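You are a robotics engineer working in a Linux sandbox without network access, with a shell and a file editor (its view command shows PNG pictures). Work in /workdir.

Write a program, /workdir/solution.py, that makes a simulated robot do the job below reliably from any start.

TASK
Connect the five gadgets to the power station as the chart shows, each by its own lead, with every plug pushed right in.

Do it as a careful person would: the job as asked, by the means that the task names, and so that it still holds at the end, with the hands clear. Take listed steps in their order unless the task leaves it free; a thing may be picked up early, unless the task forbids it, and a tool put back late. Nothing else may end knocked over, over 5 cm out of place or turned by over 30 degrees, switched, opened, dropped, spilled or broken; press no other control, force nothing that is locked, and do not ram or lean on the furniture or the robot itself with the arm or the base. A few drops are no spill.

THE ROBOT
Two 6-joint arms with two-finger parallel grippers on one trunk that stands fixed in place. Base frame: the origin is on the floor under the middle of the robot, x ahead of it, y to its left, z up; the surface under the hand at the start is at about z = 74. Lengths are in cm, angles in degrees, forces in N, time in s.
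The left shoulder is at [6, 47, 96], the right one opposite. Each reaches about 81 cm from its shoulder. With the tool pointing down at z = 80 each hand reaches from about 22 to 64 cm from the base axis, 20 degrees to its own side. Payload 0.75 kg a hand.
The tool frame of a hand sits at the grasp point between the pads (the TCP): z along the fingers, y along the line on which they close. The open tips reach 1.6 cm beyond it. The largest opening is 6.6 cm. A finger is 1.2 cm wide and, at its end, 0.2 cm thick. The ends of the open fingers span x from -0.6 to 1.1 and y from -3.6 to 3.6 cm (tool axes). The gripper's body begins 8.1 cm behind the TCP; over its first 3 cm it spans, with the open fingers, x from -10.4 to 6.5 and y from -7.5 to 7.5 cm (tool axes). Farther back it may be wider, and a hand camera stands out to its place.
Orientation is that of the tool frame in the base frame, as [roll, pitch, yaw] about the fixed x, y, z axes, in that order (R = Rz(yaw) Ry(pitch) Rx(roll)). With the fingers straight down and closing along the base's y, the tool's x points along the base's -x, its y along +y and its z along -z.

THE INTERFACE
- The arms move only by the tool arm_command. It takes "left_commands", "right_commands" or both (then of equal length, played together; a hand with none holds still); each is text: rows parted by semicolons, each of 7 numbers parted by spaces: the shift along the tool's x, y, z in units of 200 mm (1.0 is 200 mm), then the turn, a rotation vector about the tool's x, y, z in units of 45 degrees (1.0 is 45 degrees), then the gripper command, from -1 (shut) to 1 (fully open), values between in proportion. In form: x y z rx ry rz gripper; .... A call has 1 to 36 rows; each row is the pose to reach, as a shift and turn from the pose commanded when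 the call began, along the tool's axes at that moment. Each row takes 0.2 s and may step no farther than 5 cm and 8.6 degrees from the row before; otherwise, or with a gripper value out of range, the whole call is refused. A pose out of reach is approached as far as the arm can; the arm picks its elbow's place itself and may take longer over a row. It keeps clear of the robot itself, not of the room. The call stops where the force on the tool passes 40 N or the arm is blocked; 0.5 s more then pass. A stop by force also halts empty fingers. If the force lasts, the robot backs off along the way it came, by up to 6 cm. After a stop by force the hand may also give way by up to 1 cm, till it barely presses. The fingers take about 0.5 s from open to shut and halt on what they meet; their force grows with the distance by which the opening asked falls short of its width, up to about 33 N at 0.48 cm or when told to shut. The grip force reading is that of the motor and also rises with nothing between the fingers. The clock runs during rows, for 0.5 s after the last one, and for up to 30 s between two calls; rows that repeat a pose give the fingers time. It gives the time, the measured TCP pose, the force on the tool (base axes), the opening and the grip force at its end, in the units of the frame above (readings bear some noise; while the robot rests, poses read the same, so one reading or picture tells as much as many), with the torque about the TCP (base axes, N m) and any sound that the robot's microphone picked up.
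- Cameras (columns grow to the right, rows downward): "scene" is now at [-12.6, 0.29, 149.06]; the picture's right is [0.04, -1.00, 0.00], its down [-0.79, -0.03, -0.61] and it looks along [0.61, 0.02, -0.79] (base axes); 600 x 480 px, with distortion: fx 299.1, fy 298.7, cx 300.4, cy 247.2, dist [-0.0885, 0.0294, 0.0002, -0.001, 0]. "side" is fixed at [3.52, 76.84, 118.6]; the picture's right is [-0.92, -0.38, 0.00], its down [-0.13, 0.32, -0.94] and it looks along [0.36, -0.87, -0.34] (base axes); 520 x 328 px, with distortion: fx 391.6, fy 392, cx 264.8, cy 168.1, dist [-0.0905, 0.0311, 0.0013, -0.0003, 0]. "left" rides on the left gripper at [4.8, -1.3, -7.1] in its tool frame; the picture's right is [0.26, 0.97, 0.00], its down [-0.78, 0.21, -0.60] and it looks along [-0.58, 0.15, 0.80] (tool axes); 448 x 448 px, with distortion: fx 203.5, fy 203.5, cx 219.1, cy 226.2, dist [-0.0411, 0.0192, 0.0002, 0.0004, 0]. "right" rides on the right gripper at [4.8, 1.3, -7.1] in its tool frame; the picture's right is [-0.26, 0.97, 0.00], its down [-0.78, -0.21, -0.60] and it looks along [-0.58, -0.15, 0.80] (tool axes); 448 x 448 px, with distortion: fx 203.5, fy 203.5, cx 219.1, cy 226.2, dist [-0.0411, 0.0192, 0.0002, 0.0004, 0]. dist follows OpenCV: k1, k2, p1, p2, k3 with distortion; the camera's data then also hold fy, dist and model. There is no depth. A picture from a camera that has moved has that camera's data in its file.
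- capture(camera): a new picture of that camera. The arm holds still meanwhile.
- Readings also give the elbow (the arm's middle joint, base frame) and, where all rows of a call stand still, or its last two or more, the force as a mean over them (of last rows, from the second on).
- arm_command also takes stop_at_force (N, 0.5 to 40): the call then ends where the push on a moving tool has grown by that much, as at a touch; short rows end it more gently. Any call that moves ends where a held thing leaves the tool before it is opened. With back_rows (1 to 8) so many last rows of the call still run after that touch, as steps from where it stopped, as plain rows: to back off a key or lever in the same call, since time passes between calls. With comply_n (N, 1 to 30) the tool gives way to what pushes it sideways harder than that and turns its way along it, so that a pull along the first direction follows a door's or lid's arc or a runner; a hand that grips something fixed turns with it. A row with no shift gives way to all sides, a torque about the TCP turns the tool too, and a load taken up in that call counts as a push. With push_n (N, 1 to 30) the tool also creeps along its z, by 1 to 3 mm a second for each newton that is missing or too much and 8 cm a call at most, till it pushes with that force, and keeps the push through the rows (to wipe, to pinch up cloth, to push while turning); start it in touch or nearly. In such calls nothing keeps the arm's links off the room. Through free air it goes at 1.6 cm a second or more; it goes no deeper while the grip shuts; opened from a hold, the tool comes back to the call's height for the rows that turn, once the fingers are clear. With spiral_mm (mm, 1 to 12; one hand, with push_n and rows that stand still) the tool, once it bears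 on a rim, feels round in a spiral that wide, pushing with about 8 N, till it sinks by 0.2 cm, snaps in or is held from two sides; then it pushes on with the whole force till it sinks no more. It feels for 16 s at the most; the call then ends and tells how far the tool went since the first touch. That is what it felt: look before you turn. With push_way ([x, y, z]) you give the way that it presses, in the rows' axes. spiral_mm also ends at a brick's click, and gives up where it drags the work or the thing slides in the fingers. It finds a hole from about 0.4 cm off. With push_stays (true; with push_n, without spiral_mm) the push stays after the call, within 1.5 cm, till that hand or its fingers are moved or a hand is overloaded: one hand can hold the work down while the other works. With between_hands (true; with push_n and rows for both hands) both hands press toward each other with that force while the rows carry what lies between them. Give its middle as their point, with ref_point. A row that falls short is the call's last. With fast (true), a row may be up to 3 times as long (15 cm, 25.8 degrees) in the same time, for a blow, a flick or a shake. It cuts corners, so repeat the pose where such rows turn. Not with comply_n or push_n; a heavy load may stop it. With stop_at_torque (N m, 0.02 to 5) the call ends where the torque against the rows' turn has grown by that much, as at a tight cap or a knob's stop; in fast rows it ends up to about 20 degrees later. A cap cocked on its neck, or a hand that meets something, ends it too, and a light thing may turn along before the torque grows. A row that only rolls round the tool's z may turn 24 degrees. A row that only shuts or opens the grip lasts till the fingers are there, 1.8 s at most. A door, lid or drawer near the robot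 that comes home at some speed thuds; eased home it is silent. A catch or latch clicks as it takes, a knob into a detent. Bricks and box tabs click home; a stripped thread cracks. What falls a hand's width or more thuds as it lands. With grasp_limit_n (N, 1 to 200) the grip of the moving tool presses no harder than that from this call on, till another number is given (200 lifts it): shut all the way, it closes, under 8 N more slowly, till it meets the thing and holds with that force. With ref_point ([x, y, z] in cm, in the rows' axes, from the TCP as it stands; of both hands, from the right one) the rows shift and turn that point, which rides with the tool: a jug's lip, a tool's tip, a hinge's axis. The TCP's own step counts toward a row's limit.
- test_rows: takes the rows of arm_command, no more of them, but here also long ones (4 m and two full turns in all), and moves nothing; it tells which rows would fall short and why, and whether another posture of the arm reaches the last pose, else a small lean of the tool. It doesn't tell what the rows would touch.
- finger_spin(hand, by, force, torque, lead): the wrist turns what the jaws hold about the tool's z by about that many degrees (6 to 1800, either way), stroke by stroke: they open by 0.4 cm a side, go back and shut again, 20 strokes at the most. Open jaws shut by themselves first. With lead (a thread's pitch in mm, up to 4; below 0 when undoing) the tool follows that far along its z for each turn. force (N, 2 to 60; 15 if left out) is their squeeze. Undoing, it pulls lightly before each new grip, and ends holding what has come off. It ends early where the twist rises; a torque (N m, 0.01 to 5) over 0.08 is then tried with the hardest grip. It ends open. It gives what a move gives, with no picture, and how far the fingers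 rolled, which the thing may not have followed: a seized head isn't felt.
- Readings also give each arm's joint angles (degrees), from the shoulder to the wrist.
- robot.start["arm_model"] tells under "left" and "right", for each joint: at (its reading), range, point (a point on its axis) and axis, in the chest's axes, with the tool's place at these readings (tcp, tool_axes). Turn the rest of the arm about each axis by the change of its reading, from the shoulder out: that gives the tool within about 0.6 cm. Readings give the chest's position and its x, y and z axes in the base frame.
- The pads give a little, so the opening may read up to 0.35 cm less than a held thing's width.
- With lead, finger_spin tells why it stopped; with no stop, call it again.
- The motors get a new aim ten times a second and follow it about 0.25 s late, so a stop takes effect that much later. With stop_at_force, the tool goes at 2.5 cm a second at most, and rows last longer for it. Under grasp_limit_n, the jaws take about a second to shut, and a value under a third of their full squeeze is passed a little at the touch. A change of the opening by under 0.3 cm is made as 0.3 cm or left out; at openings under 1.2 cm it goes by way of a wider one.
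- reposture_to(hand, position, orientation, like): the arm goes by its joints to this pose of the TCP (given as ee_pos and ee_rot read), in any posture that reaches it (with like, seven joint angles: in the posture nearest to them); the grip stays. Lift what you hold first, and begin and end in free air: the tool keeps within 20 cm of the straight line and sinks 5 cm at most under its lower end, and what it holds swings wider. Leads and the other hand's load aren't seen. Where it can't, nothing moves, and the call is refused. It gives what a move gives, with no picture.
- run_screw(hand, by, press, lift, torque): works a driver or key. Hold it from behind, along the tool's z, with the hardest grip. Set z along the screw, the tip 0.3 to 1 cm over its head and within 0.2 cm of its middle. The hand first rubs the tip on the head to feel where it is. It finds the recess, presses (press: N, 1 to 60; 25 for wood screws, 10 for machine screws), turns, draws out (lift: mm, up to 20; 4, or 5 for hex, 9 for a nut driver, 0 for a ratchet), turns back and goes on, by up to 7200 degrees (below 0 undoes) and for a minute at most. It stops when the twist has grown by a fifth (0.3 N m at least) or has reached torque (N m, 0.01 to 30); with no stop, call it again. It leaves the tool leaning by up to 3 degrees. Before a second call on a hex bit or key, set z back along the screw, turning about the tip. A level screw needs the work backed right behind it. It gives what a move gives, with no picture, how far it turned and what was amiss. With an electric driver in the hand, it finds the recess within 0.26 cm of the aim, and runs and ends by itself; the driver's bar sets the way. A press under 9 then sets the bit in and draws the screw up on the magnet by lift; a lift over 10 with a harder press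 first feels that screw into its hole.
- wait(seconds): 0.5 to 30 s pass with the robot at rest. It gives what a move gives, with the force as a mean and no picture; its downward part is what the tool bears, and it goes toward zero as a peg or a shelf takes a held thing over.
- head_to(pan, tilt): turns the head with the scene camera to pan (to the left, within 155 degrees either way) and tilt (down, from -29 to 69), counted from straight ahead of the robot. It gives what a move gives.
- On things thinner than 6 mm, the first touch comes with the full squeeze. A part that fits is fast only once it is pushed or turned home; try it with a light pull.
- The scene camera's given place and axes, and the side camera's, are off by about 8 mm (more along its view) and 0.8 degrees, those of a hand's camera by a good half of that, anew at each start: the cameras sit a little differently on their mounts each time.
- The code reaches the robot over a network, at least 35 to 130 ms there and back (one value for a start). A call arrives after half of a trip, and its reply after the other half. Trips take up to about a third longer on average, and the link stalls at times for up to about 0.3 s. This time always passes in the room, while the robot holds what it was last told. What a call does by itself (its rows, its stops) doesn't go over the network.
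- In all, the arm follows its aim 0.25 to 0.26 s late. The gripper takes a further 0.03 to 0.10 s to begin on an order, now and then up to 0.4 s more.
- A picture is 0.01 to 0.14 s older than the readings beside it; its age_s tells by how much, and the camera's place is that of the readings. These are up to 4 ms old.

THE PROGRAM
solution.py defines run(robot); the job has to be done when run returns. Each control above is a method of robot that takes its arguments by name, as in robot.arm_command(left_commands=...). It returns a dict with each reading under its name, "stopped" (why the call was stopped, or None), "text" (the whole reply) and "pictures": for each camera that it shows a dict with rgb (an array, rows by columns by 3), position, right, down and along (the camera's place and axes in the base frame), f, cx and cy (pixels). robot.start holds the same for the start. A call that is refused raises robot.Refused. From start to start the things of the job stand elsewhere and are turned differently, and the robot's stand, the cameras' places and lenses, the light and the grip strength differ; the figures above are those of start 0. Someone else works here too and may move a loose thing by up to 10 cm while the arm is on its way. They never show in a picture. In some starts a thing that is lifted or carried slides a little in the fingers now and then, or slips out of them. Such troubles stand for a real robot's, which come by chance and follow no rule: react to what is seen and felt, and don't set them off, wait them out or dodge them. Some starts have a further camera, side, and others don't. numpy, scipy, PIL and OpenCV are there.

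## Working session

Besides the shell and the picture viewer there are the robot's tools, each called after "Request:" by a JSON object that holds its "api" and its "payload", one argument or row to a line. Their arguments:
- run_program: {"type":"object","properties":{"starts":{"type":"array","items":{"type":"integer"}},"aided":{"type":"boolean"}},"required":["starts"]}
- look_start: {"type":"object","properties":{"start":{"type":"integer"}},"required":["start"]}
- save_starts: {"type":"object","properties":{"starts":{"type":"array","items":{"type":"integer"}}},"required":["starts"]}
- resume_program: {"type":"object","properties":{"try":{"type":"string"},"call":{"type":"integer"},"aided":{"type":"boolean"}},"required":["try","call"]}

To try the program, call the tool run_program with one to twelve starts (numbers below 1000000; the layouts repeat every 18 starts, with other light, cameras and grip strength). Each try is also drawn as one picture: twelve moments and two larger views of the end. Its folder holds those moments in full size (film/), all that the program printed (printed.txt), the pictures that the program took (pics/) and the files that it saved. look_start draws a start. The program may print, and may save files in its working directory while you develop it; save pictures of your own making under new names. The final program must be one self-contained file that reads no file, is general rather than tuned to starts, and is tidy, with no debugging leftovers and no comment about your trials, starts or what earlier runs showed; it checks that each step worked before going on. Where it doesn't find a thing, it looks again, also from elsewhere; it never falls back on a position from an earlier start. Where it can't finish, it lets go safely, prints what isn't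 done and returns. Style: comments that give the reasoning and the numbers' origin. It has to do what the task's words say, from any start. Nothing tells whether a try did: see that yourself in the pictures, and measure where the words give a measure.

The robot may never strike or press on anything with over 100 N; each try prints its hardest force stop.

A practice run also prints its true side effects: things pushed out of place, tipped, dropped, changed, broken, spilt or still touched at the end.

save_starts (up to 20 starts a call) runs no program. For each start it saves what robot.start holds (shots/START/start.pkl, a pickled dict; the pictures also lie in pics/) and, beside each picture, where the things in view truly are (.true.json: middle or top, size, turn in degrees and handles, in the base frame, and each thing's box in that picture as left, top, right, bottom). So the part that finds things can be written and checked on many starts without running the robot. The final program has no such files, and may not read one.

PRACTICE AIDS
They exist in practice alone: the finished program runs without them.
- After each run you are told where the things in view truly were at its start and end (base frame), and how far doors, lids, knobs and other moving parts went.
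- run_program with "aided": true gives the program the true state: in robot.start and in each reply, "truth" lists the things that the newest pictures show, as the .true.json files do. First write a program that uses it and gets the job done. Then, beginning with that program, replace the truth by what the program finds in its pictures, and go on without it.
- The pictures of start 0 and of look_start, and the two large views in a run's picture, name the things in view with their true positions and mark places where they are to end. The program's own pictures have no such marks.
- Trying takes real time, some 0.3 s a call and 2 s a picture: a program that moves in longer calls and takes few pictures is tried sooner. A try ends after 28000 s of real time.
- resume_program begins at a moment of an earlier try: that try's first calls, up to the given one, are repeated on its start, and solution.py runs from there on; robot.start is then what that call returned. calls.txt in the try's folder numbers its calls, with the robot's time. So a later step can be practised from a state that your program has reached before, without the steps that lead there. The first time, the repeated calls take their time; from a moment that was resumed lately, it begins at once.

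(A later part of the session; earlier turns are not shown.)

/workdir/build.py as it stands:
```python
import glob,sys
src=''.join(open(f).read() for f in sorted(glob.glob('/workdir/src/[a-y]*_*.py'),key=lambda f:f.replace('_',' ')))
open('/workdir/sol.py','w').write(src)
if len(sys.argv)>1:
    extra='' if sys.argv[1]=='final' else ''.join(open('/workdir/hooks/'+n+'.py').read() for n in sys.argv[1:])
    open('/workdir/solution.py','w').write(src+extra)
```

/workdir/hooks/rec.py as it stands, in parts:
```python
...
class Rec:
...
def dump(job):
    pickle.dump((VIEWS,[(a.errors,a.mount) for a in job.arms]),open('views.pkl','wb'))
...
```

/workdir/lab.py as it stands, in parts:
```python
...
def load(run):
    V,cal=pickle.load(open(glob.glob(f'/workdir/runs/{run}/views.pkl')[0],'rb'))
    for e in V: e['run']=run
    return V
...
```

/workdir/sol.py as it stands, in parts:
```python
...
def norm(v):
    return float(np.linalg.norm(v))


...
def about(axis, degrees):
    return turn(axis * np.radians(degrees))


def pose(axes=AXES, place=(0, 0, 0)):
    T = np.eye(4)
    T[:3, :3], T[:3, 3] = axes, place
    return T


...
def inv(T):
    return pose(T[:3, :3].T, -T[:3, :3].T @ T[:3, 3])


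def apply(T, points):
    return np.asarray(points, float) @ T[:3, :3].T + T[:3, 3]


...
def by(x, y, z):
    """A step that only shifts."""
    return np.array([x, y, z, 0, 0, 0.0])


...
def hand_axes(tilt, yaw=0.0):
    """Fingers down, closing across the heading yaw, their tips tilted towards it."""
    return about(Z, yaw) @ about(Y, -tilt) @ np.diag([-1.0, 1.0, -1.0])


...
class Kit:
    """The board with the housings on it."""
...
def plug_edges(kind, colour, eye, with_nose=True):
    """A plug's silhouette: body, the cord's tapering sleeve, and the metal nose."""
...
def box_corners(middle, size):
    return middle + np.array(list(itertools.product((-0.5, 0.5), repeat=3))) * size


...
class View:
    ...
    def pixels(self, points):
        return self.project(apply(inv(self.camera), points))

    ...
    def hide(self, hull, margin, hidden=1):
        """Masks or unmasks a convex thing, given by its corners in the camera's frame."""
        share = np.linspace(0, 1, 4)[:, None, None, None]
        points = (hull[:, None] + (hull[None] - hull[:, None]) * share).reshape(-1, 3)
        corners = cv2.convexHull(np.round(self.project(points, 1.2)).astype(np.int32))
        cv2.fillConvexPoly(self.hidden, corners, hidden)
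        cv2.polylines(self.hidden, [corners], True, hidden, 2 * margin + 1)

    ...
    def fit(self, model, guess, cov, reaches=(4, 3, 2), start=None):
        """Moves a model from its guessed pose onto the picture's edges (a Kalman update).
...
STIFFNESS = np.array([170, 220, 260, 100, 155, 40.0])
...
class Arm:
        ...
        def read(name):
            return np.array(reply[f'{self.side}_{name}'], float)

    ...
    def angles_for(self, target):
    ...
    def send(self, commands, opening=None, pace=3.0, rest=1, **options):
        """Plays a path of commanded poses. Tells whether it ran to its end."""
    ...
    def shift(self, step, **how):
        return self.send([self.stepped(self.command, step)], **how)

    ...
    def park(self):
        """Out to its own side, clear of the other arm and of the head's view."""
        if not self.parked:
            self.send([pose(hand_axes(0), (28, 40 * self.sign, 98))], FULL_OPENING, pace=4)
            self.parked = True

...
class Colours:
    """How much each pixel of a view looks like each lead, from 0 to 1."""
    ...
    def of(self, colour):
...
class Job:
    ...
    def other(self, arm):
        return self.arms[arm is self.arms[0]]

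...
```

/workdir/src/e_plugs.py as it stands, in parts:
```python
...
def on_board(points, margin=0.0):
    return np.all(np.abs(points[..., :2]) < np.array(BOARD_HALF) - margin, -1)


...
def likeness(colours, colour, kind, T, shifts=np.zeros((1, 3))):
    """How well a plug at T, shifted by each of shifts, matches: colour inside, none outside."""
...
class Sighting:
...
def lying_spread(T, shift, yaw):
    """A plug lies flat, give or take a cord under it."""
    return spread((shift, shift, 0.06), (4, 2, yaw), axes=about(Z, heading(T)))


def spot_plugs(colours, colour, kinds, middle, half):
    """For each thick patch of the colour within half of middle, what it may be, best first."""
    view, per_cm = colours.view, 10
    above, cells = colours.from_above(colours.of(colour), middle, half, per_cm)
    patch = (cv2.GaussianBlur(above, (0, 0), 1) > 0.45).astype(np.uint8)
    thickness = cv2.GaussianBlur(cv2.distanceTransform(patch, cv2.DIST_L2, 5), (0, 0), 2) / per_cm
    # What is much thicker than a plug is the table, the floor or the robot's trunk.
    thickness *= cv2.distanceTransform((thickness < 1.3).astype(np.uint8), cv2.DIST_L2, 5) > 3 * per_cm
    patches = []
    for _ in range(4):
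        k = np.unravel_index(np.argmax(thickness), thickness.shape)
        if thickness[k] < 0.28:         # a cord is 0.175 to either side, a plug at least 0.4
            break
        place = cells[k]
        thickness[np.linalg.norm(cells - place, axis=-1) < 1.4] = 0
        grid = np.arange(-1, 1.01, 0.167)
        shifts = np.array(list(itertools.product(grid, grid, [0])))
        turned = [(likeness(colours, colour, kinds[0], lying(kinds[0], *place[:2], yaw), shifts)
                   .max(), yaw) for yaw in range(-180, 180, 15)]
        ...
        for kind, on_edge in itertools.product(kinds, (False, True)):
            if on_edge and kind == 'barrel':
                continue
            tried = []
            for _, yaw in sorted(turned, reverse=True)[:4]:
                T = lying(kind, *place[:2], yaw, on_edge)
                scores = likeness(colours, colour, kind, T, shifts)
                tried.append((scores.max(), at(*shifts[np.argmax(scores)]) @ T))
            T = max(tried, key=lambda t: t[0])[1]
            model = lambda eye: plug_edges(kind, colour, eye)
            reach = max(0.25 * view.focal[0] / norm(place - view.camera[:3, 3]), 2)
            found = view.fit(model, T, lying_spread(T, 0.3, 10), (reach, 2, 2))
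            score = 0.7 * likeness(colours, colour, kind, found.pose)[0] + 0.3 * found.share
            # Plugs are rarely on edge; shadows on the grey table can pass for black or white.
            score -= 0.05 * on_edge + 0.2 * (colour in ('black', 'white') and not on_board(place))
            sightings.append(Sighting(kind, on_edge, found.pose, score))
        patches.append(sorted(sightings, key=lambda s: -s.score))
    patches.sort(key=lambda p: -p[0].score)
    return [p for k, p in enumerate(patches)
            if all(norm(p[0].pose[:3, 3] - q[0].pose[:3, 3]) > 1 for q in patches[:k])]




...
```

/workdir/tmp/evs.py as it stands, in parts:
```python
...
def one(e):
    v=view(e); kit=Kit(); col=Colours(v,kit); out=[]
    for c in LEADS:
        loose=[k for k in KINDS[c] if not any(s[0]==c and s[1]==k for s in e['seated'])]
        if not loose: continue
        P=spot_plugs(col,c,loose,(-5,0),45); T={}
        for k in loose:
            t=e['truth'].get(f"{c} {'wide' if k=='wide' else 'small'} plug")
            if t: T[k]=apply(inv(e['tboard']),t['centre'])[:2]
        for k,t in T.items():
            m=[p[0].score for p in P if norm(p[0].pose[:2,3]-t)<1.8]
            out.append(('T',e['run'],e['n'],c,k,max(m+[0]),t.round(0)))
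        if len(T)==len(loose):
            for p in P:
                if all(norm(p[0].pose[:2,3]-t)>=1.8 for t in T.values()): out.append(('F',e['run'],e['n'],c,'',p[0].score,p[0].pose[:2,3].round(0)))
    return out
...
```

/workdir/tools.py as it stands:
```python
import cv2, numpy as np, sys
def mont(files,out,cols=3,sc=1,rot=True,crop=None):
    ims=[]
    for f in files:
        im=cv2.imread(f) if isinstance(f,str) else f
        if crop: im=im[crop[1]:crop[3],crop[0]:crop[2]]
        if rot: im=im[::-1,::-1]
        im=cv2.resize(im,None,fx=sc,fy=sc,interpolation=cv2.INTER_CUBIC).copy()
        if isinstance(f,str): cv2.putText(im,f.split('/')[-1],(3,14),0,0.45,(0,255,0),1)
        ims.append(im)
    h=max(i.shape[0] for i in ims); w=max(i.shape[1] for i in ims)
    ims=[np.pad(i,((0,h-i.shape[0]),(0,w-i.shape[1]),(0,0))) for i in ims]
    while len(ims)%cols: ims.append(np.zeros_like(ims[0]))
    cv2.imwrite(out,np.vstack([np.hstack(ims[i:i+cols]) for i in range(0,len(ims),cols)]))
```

View /workdir/tmp/b.png

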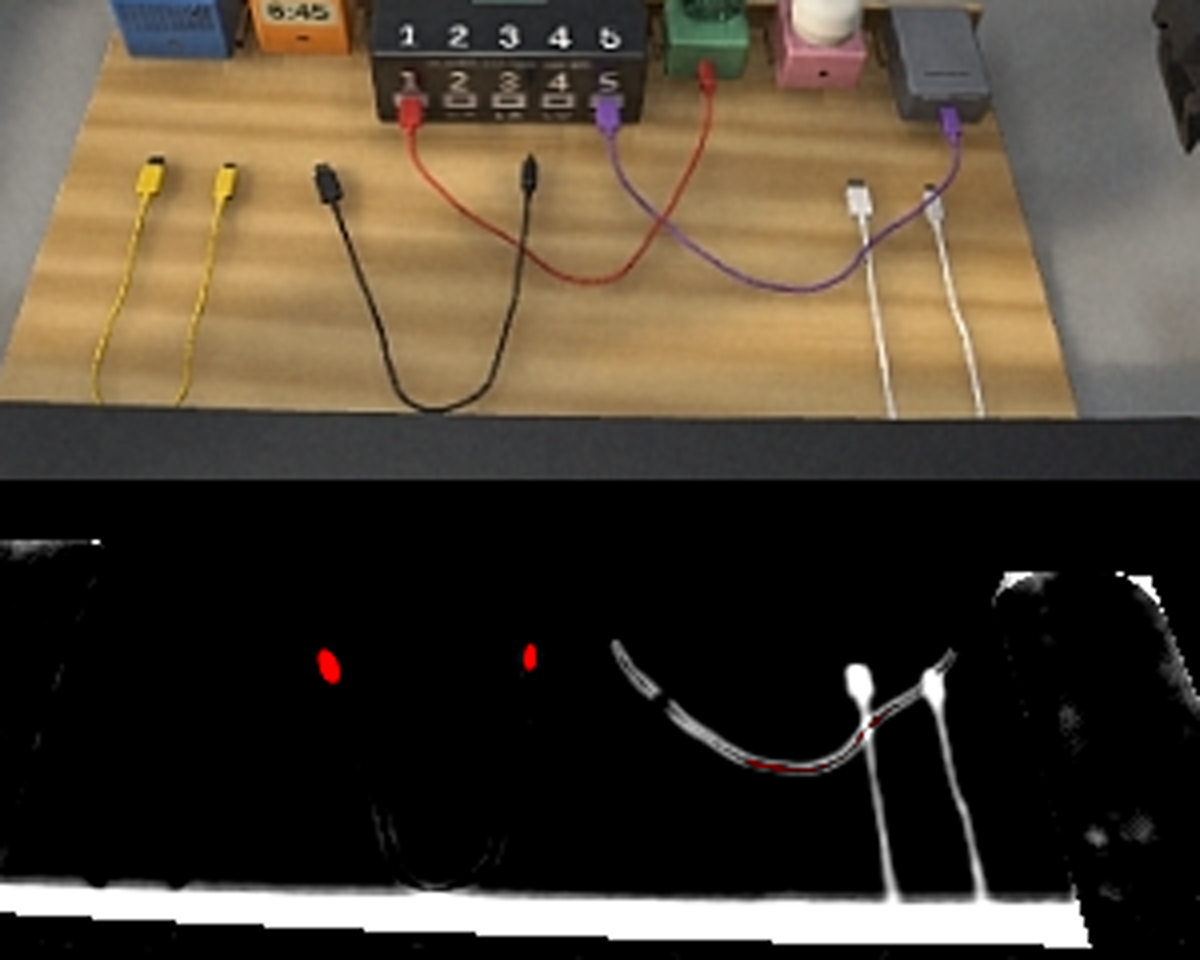

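```bash
cd /workdir; python3 - <<'E'
p='src/e_plugs.py'; s=open(p).read()
s=s.replace("    for _ in range(4):\n        k = np.unravel","    for _ in range(6):\n        k = np.unravel")
s=s.replace('''            T = max(tried, key=lambda t: t[0])[1]
            model = lambda eye: plug_edges(kind, colour, eye)
            reach = max(0.25 * view.focal[0] / norm(place - view.camera[:3, 3]), 2)
            found = view.fit(model, T, lying_spread(T, 0.3, 10), (reach, 2, 2))
            score = 0.7 * likeness(colours, colour, kind, found.pose)[0] + 0.3 * found.share
            # Plugs are rarely on edge; shadows on the grey table can pass for black or white.
            score -= 0.05 * on_edge + 0.2 * (colour in ('black', 'white') and not on_board(place))
            sightings.append(Sighting(kind, on_edge, found.pose, score))
''','''            T = max(tried, key=lambda t: t[0])[1]
            ways = [sight(colours, colour, kind, on_edge, pose(about(Z, back) @ T[:3, :3], T[:3, 3]))
                    for back in (0, 180)]
            sightings.append(max(ways, key=lambda s: s.score))
''')
s=s.replace('''def spot_plugs(''','''def sight(colours, colour, kind, on_edge, T):
    """Fits a plug that lies about at T, and scores it from 0 to 1."""
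    view = colours.view
    reach = max(0.25 * view.focal[0] / norm((T - view.camera)[:3, 3]), 2)
    found = view.fit(lambda eye: plug_edges(kind, colour, eye), T, lying_spread(T, 0.3, 10), (reach, 2, 2))
    score = 0.7 * likeness(colours, colour, kind, found.pose)[0] + 0.3 * found.share
    # Plugs are rarely on edge; shadows on the grey table can pass for black or white.
    score -= 0.05 * on_edge + 0.2 * (colour in ('black', 'white') and not on_board(T[:3, 3]))
    return Sighting(kind, on_edge, found.pose, score)


def spot_plugs(''')
open(p,'w').write(s)
p='tmp/evs.py'; s=open(p).read()
s=s.replace("v=view(e); kit=Kit(); col","v=view(e); kit=Kit(); v.hide(apply(inv(e['board']@v.camera),box_corners(np.array([12,0,74.9]),(20,90,0))),0); col")
open(p,'w').write(s)
E
python3 build.py;  time ./py tmp/evs.py 2 022_start0 022_start1 022_start12
```

```text
red true [0.74 0.74 0.77 0.8 ] false []
yellow true [0.61 0.64 0.67 0.71] false []
black true [0.   0.06 0.72 0.82] false [0.65 0.57 0.55 0.53 0.52 0.52 0.52 0.51]
white true [0.8  0.83 0.87 0.89] false [0.81 0.73 0.72 0.71 0.69 0.69 0.69 0.69]
purple true [0.69 0.76 0.79 0.82] false []
F 022_start0 48 white  0.58 [-8.  3.]
F 022_start0 48 white  0.52 [-4. -3.]
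F 022_start0 139 white  0.57 [-3.  1.]
F 022_start0 228 white  0.52 [-8.  8.]
F 022_start0 335 white  0.53 [-9.  6.]
F 022_start0 335 white  0.47 [-13.   2.]
F 022_start0 433 white  0.57 [-3.  0.]
F 022_start0 433 white  0.54 [-2. -1.]
F 022_start0 515 white  0.57 [ -3. -11.]
F 022_start0 515 white  0.56 [ 1. -7.]
F 022_start0 559 white  0.73 [ -3. -24.]
F 022_start0 559 white  0.64 [ 1. -7.]
F 022_start0 559 white  0.56 [ -3. -11.]
F 022_start0 625 white  0.69 [ -3. -24.]
F 022_start0 625 white  0.61 [ 1. -7.]
F 022_start0 625 white  0.57 [ -3. -11.]
F 022_start0 703 white  0.71 [ -5. -11.]
F 022_start0 703 white  0.67 [ 0. -6.]
F 022_start0 703 white  0.61 [-1. -7.]
F 022_start0 726 white  0.69 [ -5. -11.]
F 022_start0 726 white  0.69 [ 1. -6.]
F 022_start0 726 white  0.61 [-1. -7.]
F 022_start0 749 white  0.69 [ 1. -6.]
F 022_start0 749 white  0.68 [ -4. -10.]
F 022_start0 749 white  0.61 [-1. -7.]
F 022_start0 770 white  0.68 [ -5. -11.]
F 022_start0 770 white  0.68 [ 1. -6.]
F 022_start0 770 white  0.57 [ -0. -28.]
F 022_start0 802 white  0.67 [ 1. -6.]
F 022_start0 802 white  0.66 [ -5. -11.]
real	1m15.863s
user	2m10.762s
sys	0m3.373s
```

```bash
cd /workdir; cat > tmp/t.py <<'E'
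from lab import *
ims=[]
for run,n in (('022_start12',326),('022_start12',432),('022_start1',384),('022_start0',335)):
    e=[e for e in load(run) if e['n']==n and e['tag']=='survey'][0]; v=view(e); c=Colours(v,Kit())
    u=np.round(v.pixels(np.array([-2,10,0.]))).astype(int); sl=np.s_[u[1]-30:u[1]+30,u[0]-50:u[0]+50]
    k=(255*c.of('black')[sl]).astype(np.uint8); 
    ims.append(cv2.resize(np.hstack([v.rgb[sl][...,::-1],np.dstack([k,k,k])]),None,fx=4,fy=4,interpolation=cv2.INTER_CUBIC))
    q=np.round(v.pixels(apply(inv(e['tboard']),e['truth']['black wide plug']['centre']))).astype(int)
    print(v.rgb[q[1],q[0]],c.hue[q[1],q[0]],c.lighter[q[1],q[0]],np.median(v.rgb[c.wood],0))
cv2.imwrite('tmp/b.png',np.vstack(ims))
E
./py tmp/t.py
```

```text
[46 46 47] [-0.16  0.37] -1.0270233154296875 [175. 143.  96.]
[41 41 45] [-0.18  0.45] -0.9606937885284426 [175. 143.  96.]
[51 48 46] [-0.17  0.4 ] -1.0528844833374027 [208. 159.  97.]
[52 48 50] [-0.14  0.4 ] -0.9763421535491945 [160. 129.  84.]
```

View /workdir/tmp/b.png

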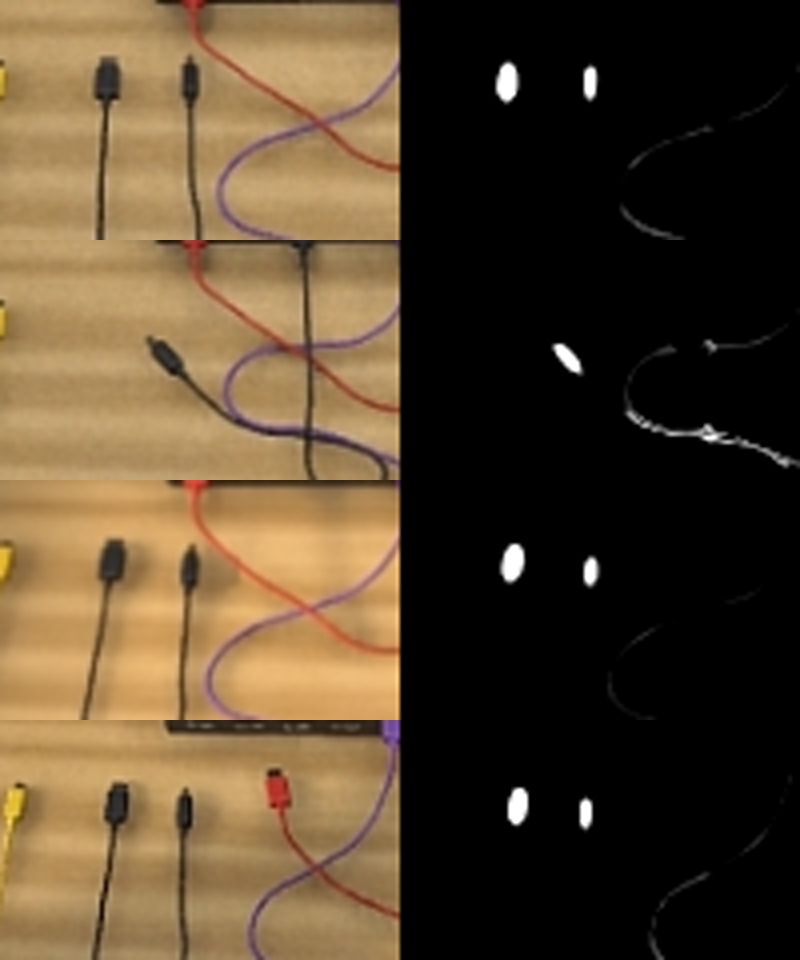

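```bash
cd /workdir; cat > tmp/t.py <<'E'
from lab import *
ims=[]
for run,n in (('022_start12',326),('022_start12',432)):
    e=[e for e in load(run) if e['n']==n and e['tag']=='survey'][0]; v=view(e); c=Colours(v,Kit())
    for p in spot_plugs(c,'black',['wide','barrel'],(-5,0),45): print(n,p[0].pose[:2,3],[(s.kind,round(s.score,2)) for s in p])
    k=(255*c.of('black')).astype(np.uint8)
    ims.append(np.hstack([v.rgb[100:420,:,::-1],np.dstack([k,k,k])[100:420]]))
cv2.imwrite('tmp/b.png',np.vstack(ims))
E
./py tmp/t.py
```

```text
326 [ 0.93 16.46] [('barrel', np.float32(0.8)), ('wide', np.float32(0.73)), ('wide', np.float32(0.62))]
326 [  4.6  -45.59] [('barrel', np.float32(0.53)), ('wide', np.float32(0.49)), ('wide', np.float32(0.42))]
326 [  1.19 -46.03] [('barrel', np.float32(0.52)), ('wide', np.float32(0.48)), ('wide', np.float32(0.48))]
326 [ -0.55 -44.41] [('barrel', np.float32(0.5)), ('wide', np.float32(0.49)), ('wide', np.float32(0.43))]
326 [-33.66 -39.96] [('barrel', np.float32(0.22)), ('wide', np.float32(0.11)), ('wide', np.float32(0.04))]
432 [-2.15 12.3 ] [('barrel', np.float32(0.66)), ('wide', np.float32(0.64)), ('wide', np.float32(0.41))]
432 [  1.06 -45.81] [('wide', np.float32(0.54)), ('barrel', np.float32(0.53)), ('wide', np.float32(0.45))]
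432 [  4.15 -45.25] [('barrel', np.float32(0.52)), ('wide', np.float32(0.51)), ('wide', np.float32(0.48))]
432 [  0.84 -44.51] [('wide', np.float32(0.51)), ('barrel', np.float32(0.48)), ('wide', np.float32(0.46))]
432 [-33.61 -39.96] [('barrel', np.float32(0.23)), ('wide', np.float32(0.15)), ('wide', np.float32(0.06))]
```

View /workdir/tmp/b.png

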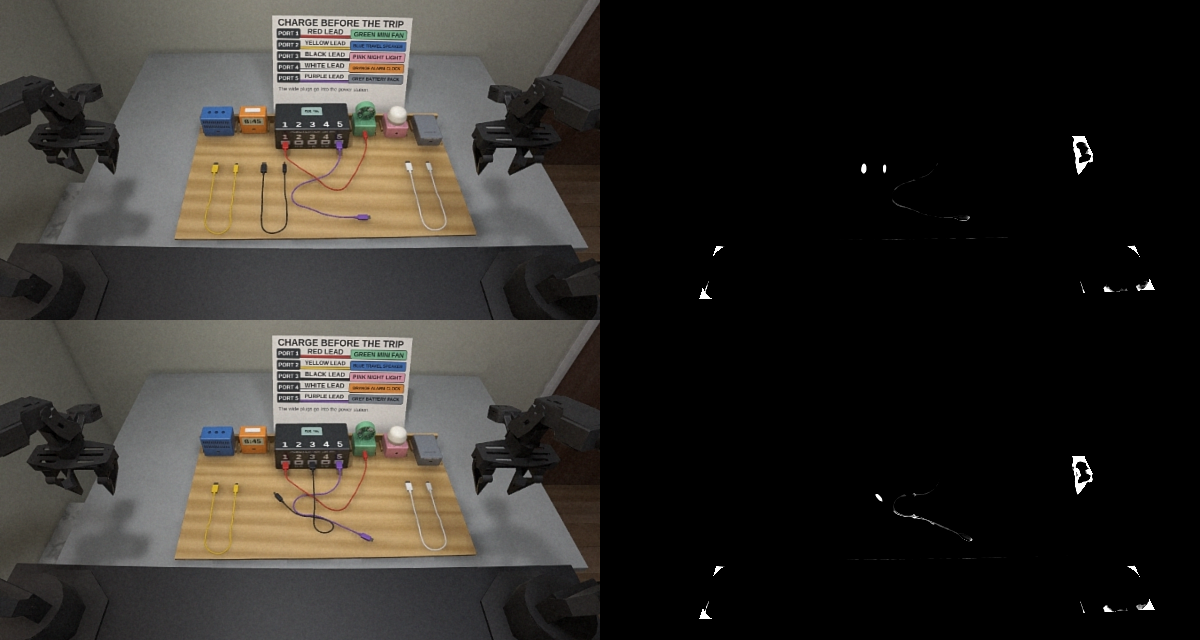

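```bash
cd /workdir; cat > hooks/fric.py <<'E'

def run(robot):
    job=Job(Rec(robot)); job.board=np.eye(4); out=[]
    for arm in job.arms: arm.park()
    for arm,P,tilt in ((job.arms[0],(46,3,88),30),(job.arms[1],(50,-25,88),15),(job.arms[1],(30,-5,84),15)):
        job.other(arm).park()
        T=pose(hand_axes(tilt),P); arm.send([T],3,pace=4)
        for axis in range(3):
            for k,d in enumerate([1]*5+[-1]*10+[1]*5):
                arm.shift(by(*0.3*d*AXES[axis]))
                out.append((arm.side,P,axis,arm.command,arm.reading,arm.angles.copy(),arm.angles_for(arm.command),arm.angles_for(arm.reading),arm.force))
    o=robot.arm_command(right_commands=';'.join(f'0 0 0 0 0 {k*0.5} 1' for k in range(1,14))); print(o['text'][:700]); print(o['stopped'])
    print(robot.start['arm_model']['left']['range'])
    pickle.dump(out,open('fric.pkl','wb'))
E
python3 build.py rec fric
```

```text
(no output)
```

Request:
{"api": "run_program", "payload": {
  "starts": [1,12]
}}

```text
start 1: the program ran to its end; ended at 188 s after 187 calls; force stops 0; side effects: none; picture: runs/023_start1/film.png
truly, at the start (base frame, cm): red charging lead middle [33.8, -9.2, 75.1]; red wide plug middle [45.2, -6.4, 75.3], turned -90.0 degrees; red small plug middle [45.2, -12.2, 75.5], turned -90.0 degrees; yellow charging lead middle [34.0, 31.3, 75.1]; yellow wide plug middle [45.4, 34.1, 75.3], turned -90.0 degrees; yellow small plug middle [45.3, 28.3, 75.3], turned -90.0 degrees; black charging lead middle [33.9, 17.8, 75.1]; black wide plug middle [45.4, 20.6, 75.3], turned -90.0 degrees; black small plug middle [45.4, 14.8, 75.5], turned -90.0 degrees; white charging lead middle [33.7, -22.7, 75.1]; white wide plug middle [45.1, -19.9, 75.3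], turned -90.0 degrees; white small plug middle [45.0, -25.7, 75.3], turned -90.0 degrees; purple charging lead middle [33.9, 4.3, 75.1]; purple wide plug middle [45.3, 7.1, 75.3], turned -90.0 degrees; purple small plug middle [45.1, 1.3, 75.3], turned -90.0 degrees; charging board middle [44.4, 4.2, 76.0], turned -90.0 degrees
truly, at the end (base frame, cm): red charging lead middle [33.8, -9.2, 75.1]; red wide plug middle [45.2, -6.4, 75.3], turned -90.0 degrees; red small plug middle [45.2, -12.2, 75.5], turned -90.0 degrees; yellow charging lead middle [34.0, 31.3, 75.1]; yellow wide plug middle [45.4, 34.1, 75.3], turned -90.0 degrees; yellow small plug middle [45.3, 28.3, 75.3], turned -90.0 degrees; black charging lead middle [33.9, 17.8, 75.1]; black wide plug middle [45.4, 20.6, 75.3], turned -90.0 degrees; black small plug middle [45.4, 14.8, 75.5], turned -90.0 degrees; white charging lead middle [33.7, -22.7, 75.1]; white wide plug middle [45.1, -19.9, 75.3], turned -90.0 degrees; white small plug middle [45.0, -25.7, 75.3], turned -90.0 degrees; purple charging lead middle [33.9, 4.3, 75.1]; purple wide plug middle [45.3, 7.1, 75.3], turned -90.0 degrees; purple small plug middle [45.1, 1.3, 75.3], turned -90.0 degrees; charging board middle [44.4, 4.2, 76.0], turned -90.0 degrees
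time: 187.9
left_ee_pos: [27.9, 39.92, 97.95]
left_ee_rot: [-179.4, 0.1, -180.0]
left_wrist_force: [0.9, -0.2, 0.0]
left_torque: [0.02, 0.01, 0.04]
left_finger_gap: 6.59
left_grip_force: 0.2
left_joint angles: [17.4, -22.5, 0.0, 128.1, 0.6, 74.1, 17.3]
left_elbow: [0.3, 48.83, 126.02]
right_ee_pos: [30.01, -5.35, 83.32]
right_ee_rot: [165.7, -1.2, 81.3]
right_wrist_force: [-2.8, -7.7, -4.7]
right_torque: [0.23, -0.11, 0.4]
right_finger_gap: 6.59
right_grip_force: 0.1
right_joint angles: [65.6, 31.3, 0.0, 90.7, -16.7, 54.1, 173.7]
right_elbow: [14.51, -28.19, 118.61]
right hand out of reach, approached as far as the arm can: row 5 (row 5: joint 6 at its end (1 is at the shoulder); short by 0.
None
[[-175.0, 175.0], [-104.0, 70.0], [0.0, 0.0], [2.0, 178.0], [-175.0, 175.0], [-105.0, 126.0], [-175.0, 175.0]]

start 12: the program ran to its end; ended at 199 s after 187 calls; force stops 0; side effects: none; picture: runs/023_start12/film.png
truly, at the start (base frame, cm): red charging lead middle [33.8, -21.1, 75.1]; red wide plug middle [45.2, -18.0, 75.3], turned -89.0 degrees; red small plug middle [45.3, -23.8, 75.5], turned -89.0 degrees; yellow charging lead middle [33.0, 19.3, 75.1]; yellow wide plug middle [44.3, 22.5, 75.3], turned -89.0 degrees; yellow small plug middle [44.3, 16.7, 75.3], turned -89.0 degrees; black charging lead middle [33.3, 5.9, 75.1]; black wide plug middle [44.6, 9.0, 75.3], turned -89.0 degrees; black small plug middle [44.7, 3.2, 75.5], turned -89.0 degrees; white charging lead middle [34.1, -34.6, 75.1]; white wide plug middle [45.4, -31.5, 75.3], turned -89.0 degrees; white small plug middle [45.4, -37.3, 75.3], turned -89.0 degrees; purple charging lead middle [33.5, -7.6, 75.1]; purple wide plug middle [44.9, -4.5, 75.3], turned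 -89.0 degrees; purple small plug middle [44.9, -10.3, 75.3], turned -89.0 degrees; charging board middle [44.0, -7.4, 76.0], turned -89.0 degrees
truly, at the end (base frame, cm): red charging lead middle [33.8, -21.1, 75.1]; red wide plug middle [45.2, -18.0, 75.3], turned -89.0 degrees; red small plug middle [45.3, -23.8, 75.5], turned -89.0 degrees; yellow charging lead middle [33.0, 19.3, 75.1]; yellow wide plug middle [44.3, 22.5, 75.3], turned -89.0 degrees; yellow small plug middle [44.3, 16.7, 75.3], turned -89.0 degrees; black charging lead middle [33.3, 5.9, 75.1]; black wide plug middle [44.6, 9.0, 75.3], turned -89.0 degrees; black small plug middle [44.7, 3.2, 75.5], turned -89.0 degrees; white charging lead middle [34.1, -34.6, 75.1]; white wide plug middle [45.4, -31.5, 75.3], turned -89.0 degrees; white small plug middle [45.4, -37.3, 75.3], turned -89.0 degrees; purple charging lead middle [33.5, -7.6, 75.1]; purple wide plug middle [44.9, -4.5, 75.3], turned -89.0 degrees; purple small plug middle [44.9, -10.3, 75.3], turned -89.0 degrees; charging board middle [44.0, -7.4, 76.0], turned -89.0 degrees
time: 199.0
left_ee_pos: [27.89, 39.93, 97.97]
left_ee_rot: [-179.2, 0.2, -180.0]
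left_wrist_force: [-0.1, -0.3, 0.4]
left_torque: [0.01, 0.0, 0.04]
left_finger_gap: 6.6
left_grip_force: 0.0
left_joint angles: [17.3, -22.6, 0.0, 128.1, 0.8, 74.1, 17.0]
left_elbow: [0.21, 48.8, 126.0]
right_ee_pos: [30.09, -5.47, 83.02]
right_ee_rot: [165.6, -1.0, 80.1]
right_wrist_force: [-3.0, -6.8, -5.9]
right_torque: [0.34, -0.18, 0.18]
right_finger_gap: 6.6
right_grip_force: 0.1
right_joint angles: [65.5, 31.7, 0.0, 90.6, -16.9, 54.2, 174.9]
right_elbow: [14.59, -28.0, 118.4]
right hand out of reach, approached as far as the arm can: row 5 (row 5: joint 6 at its end (1 is at the shoulder); short by 0.2 c
None
[[-175.0, 175.0], [-104.0, 70.0], [0.0, 0.0], [2.0, 178.0], [-175.0, 175.0], [-105.0, 126.0], [-175.0, 175.0]]
```

```bash
cd /workdir; cat > tmp/t.py <<'E'
from lab import *
for r in ('023_start1','023_start12'):
    D=pickle.load(open(f'runs/{r}/fric.pkl','rb'))
    for b in range(0,len(D),60):
        B=D[b:b+60]; lag=np.array([d[6]-d[7] for d in B])
        print(r,B[0][0],B[0][1],'lag range/2 deg',(lag.max(0)-lag.min(0))/2,'Nm',np.radians(lag.max(0)-lag.min(0))/2*STIFFNESS,'mid',(lag.max(0)+lag.min(0))/2)
        if r=='023_start1':
          for a in range(3):
            S=B[20*a:20*a+20]; print('  ','xyz'[a],np.array([d[4][a,3]-d[1][a] for d in S]).round(2))
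            if a==0: print('     z',np.array([d[4][2,3]-d[1][2] for d in S]).round(2))
D=pickle.load(open('runs/023_start1/fric.pkl','rb'))
print(np.array([d[6]-d[7] for d in D[40:60]]).T)
E
./py tmp/t.py
```

```text
023_start1 left (46, 3, 88) lag range/2 deg [0.26 1.39 0.78 0.22 0.46 0.27] Nm [0.77 5.34 3.54 0.38 1.24 0.19] mid [ 0.01 -1.04  0.41 -0.09 -0.25  0.13]
   x [ 0.21  0.44  0.76  1.1   1.36  1.36  1.09  0.77  0.38  0.07 -0.31 -0.58 -0.86 -1.17 -1.42 -1.42 -1.26 -0.89 -0.49 -0.21]
     z [ 0.12  0.18  0.21  0.23  0.18  0.17 -0.28 -0.6  -1.04 -1.4  -1.81 -1.89 -1.88 -1.92 -1.86 -1.84 -1.68 -1.35 -0.89 -0.61]
   y [ 0.14  0.52  0.84  1.22  1.48  1.44  1.25  0.84  0.49  0.18 -0.13 -0.45 -0.73 -1.01 -1.33 -1.33 -1.04 -0.79 -0.3  -0.02]
   z [-1.85 -1.38 -1.32 -1.07 -0.82 -0.77 -0.73 -0.69 -0.67 -0.63 -0.83 -0.86 -0.86 -1.01 -1.08 -1.11 -1.15 -1.16 -1.19 -1.21]
023_start1 right (50, -25, 88) lag range/2 deg [0.22 1.15 0.65 0.2  0.33 0.36] Nm [0.64 4.41 2.96 0.35 0.9  0.25] mid [ 0.09 -0.35 -0.14 -0.74  0.11  0.35]
   x [ 0.05  0.38  0.6   0.96  1.21  1.22  1.    0.6   0.26 -0.03 -0.38 -0.7  -0.92 -1.25 -1.53 -1.52 -1.29 -0.94 -0.65 -0.26]
     z [ 0.29  0.34  0.28  0.27  0.26  0.26  0.   -0.36 -0.75 -1.06 -1.15 -1.04 -1.04 -1.01 -0.97 -0.95 -0.73 -0.38 -0.09  0.28]
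   y [ 0.16  0.48  0.84  1.12  1.4   1.4   1.17  0.85  0.51  0.16 -0.13 -0.45 -0.75 -1.01 -1.37 -1.3  -1.04 -0.7  -0.42 -0.17]
   z [-0.36 -0.25 -0.2  -0.03 -0.01  0.03  0.11  0.11  0.16  0.11 -0.08 -0.1  -0.15 -0.45 -0.75 -0.78 -0.84 -0.85 -0.86 -0.86]
023_start1 right (30, -5, 84) lag range/2 deg [0.2  1.17 0.65 0.18 0.35 0.29] Nm [0.59 4.5  2.97 0.32 0.95 0.2 ] mid [ 0.01 -0.34 -0.16  0.38  0.02 -0.27]
   x [ 0.23  0.54  0.89  1.2   1.42  1.39  1.12  0.88  0.56  0.23 -0.16 -0.46 -0.72 -1.06 -1.35 -1.3  -1.05 -0.8  -0.43 -0.18]
     z [ 0.42  0.37  0.44  0.37  0.33  0.33  0.31  0.19  0.03 -0.06 -0.38 -0.5  -0.54 -0.79 -0.87 -0.85 -0.84 -0.8  -0.6  -0.52]
   y [ 0.03  0.34  0.69  1.    1.28  1.29  1.01  0.66  0.32 -0.09 -0.4  -0.7  -1.01 -1.3  -1.6  -1.6  -1.38 -1.01 -0.61 -0.21]
   z [ 0.37  0.4   0.47  0.59  0.66  0.69  0.74  0.74  0.75  0.76  0.56  0.24 -0.09 -0.42 -0.73 -0.76 -0.78 -0.79 -0.79 -0.78]
023_start12 left (46, 3, 88) lag range/2 deg [0.22 1.43 0.76 0.25 0.39 0.27] Nm [0.64 5.49 3.47 0.43 1.05 0.19] mid [-0.05 -0.51 -0.06 -0.14 -0.11 -0.1 ]
023_start12 right (50, -25, 88) lag range/2 deg [0.26 1.14 0.67 0.2  0.38 0.36] Nm [0.77 4.37 3.03 0.35 1.03 0.25] mid [-0.02 -0.63  0.22 -0.1  -0.32 -0.08]
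023_start12 right (30, -5, 84) lag range/2 deg [0.25 1.19 0.63 0.18 0.42 0.32] Nm [0.74 4.56 2.87 0.31 1.12 0.22] mid [ 0.07 -0.73  0.1   0.52 -0.34 -0.29]
[[-0.17 -0.15 -0.14 -0.16 -0.12 -0.13 -0.11 -0.14 -0.09 -0.12 -0.1  -0.1  -0.1  -0.1  -0.07 -0.1  -0.1  -0.11 -0.08 -0.07]
 [-2.43 -2.17 -2.34 -2.21 -2.13 -1.97 -1.67 -1.52 -1.3  -1.05 -0.83 -0.64 -0.5  -0.19  0.08 -0.2  -0.4  -0.7  -0.89 -1.1 ]
 [ 0.61  0.39  0.28 -0.02 -0.27  0.13  0.21  0.56  0.72  0.83  0.63  0.78  1.05  0.74  0.66  0.52  0.24  0.25  0.05 -0.13]
 [-0.04  0.06  0.06  0.13  0.12 -0.02 -0.17 -0.16 -0.2  -0.14 -0.18 -0.22 -0.22 -0.2  -0.22 -0.03  0.05  0.07  0.01  0.  ]
 [-0.06  0.18  0.07 -0.05  0.21 -0.34 -0.35 -0.58 -0.54 -0.43 -0.39 -0.56 -0.66 -0.43 -0.41 -0.15  0.14 -0.01 -0.09 -0.  ]
 [ 0.1  -0.1  -0.02 -0.06 -0.09  0.11  0.19  0.27  0.32  0.31  0.27  0.26  0.26  0.25  0.28 -0.02 -0.09 -0.14  0.01  0.04]]
```

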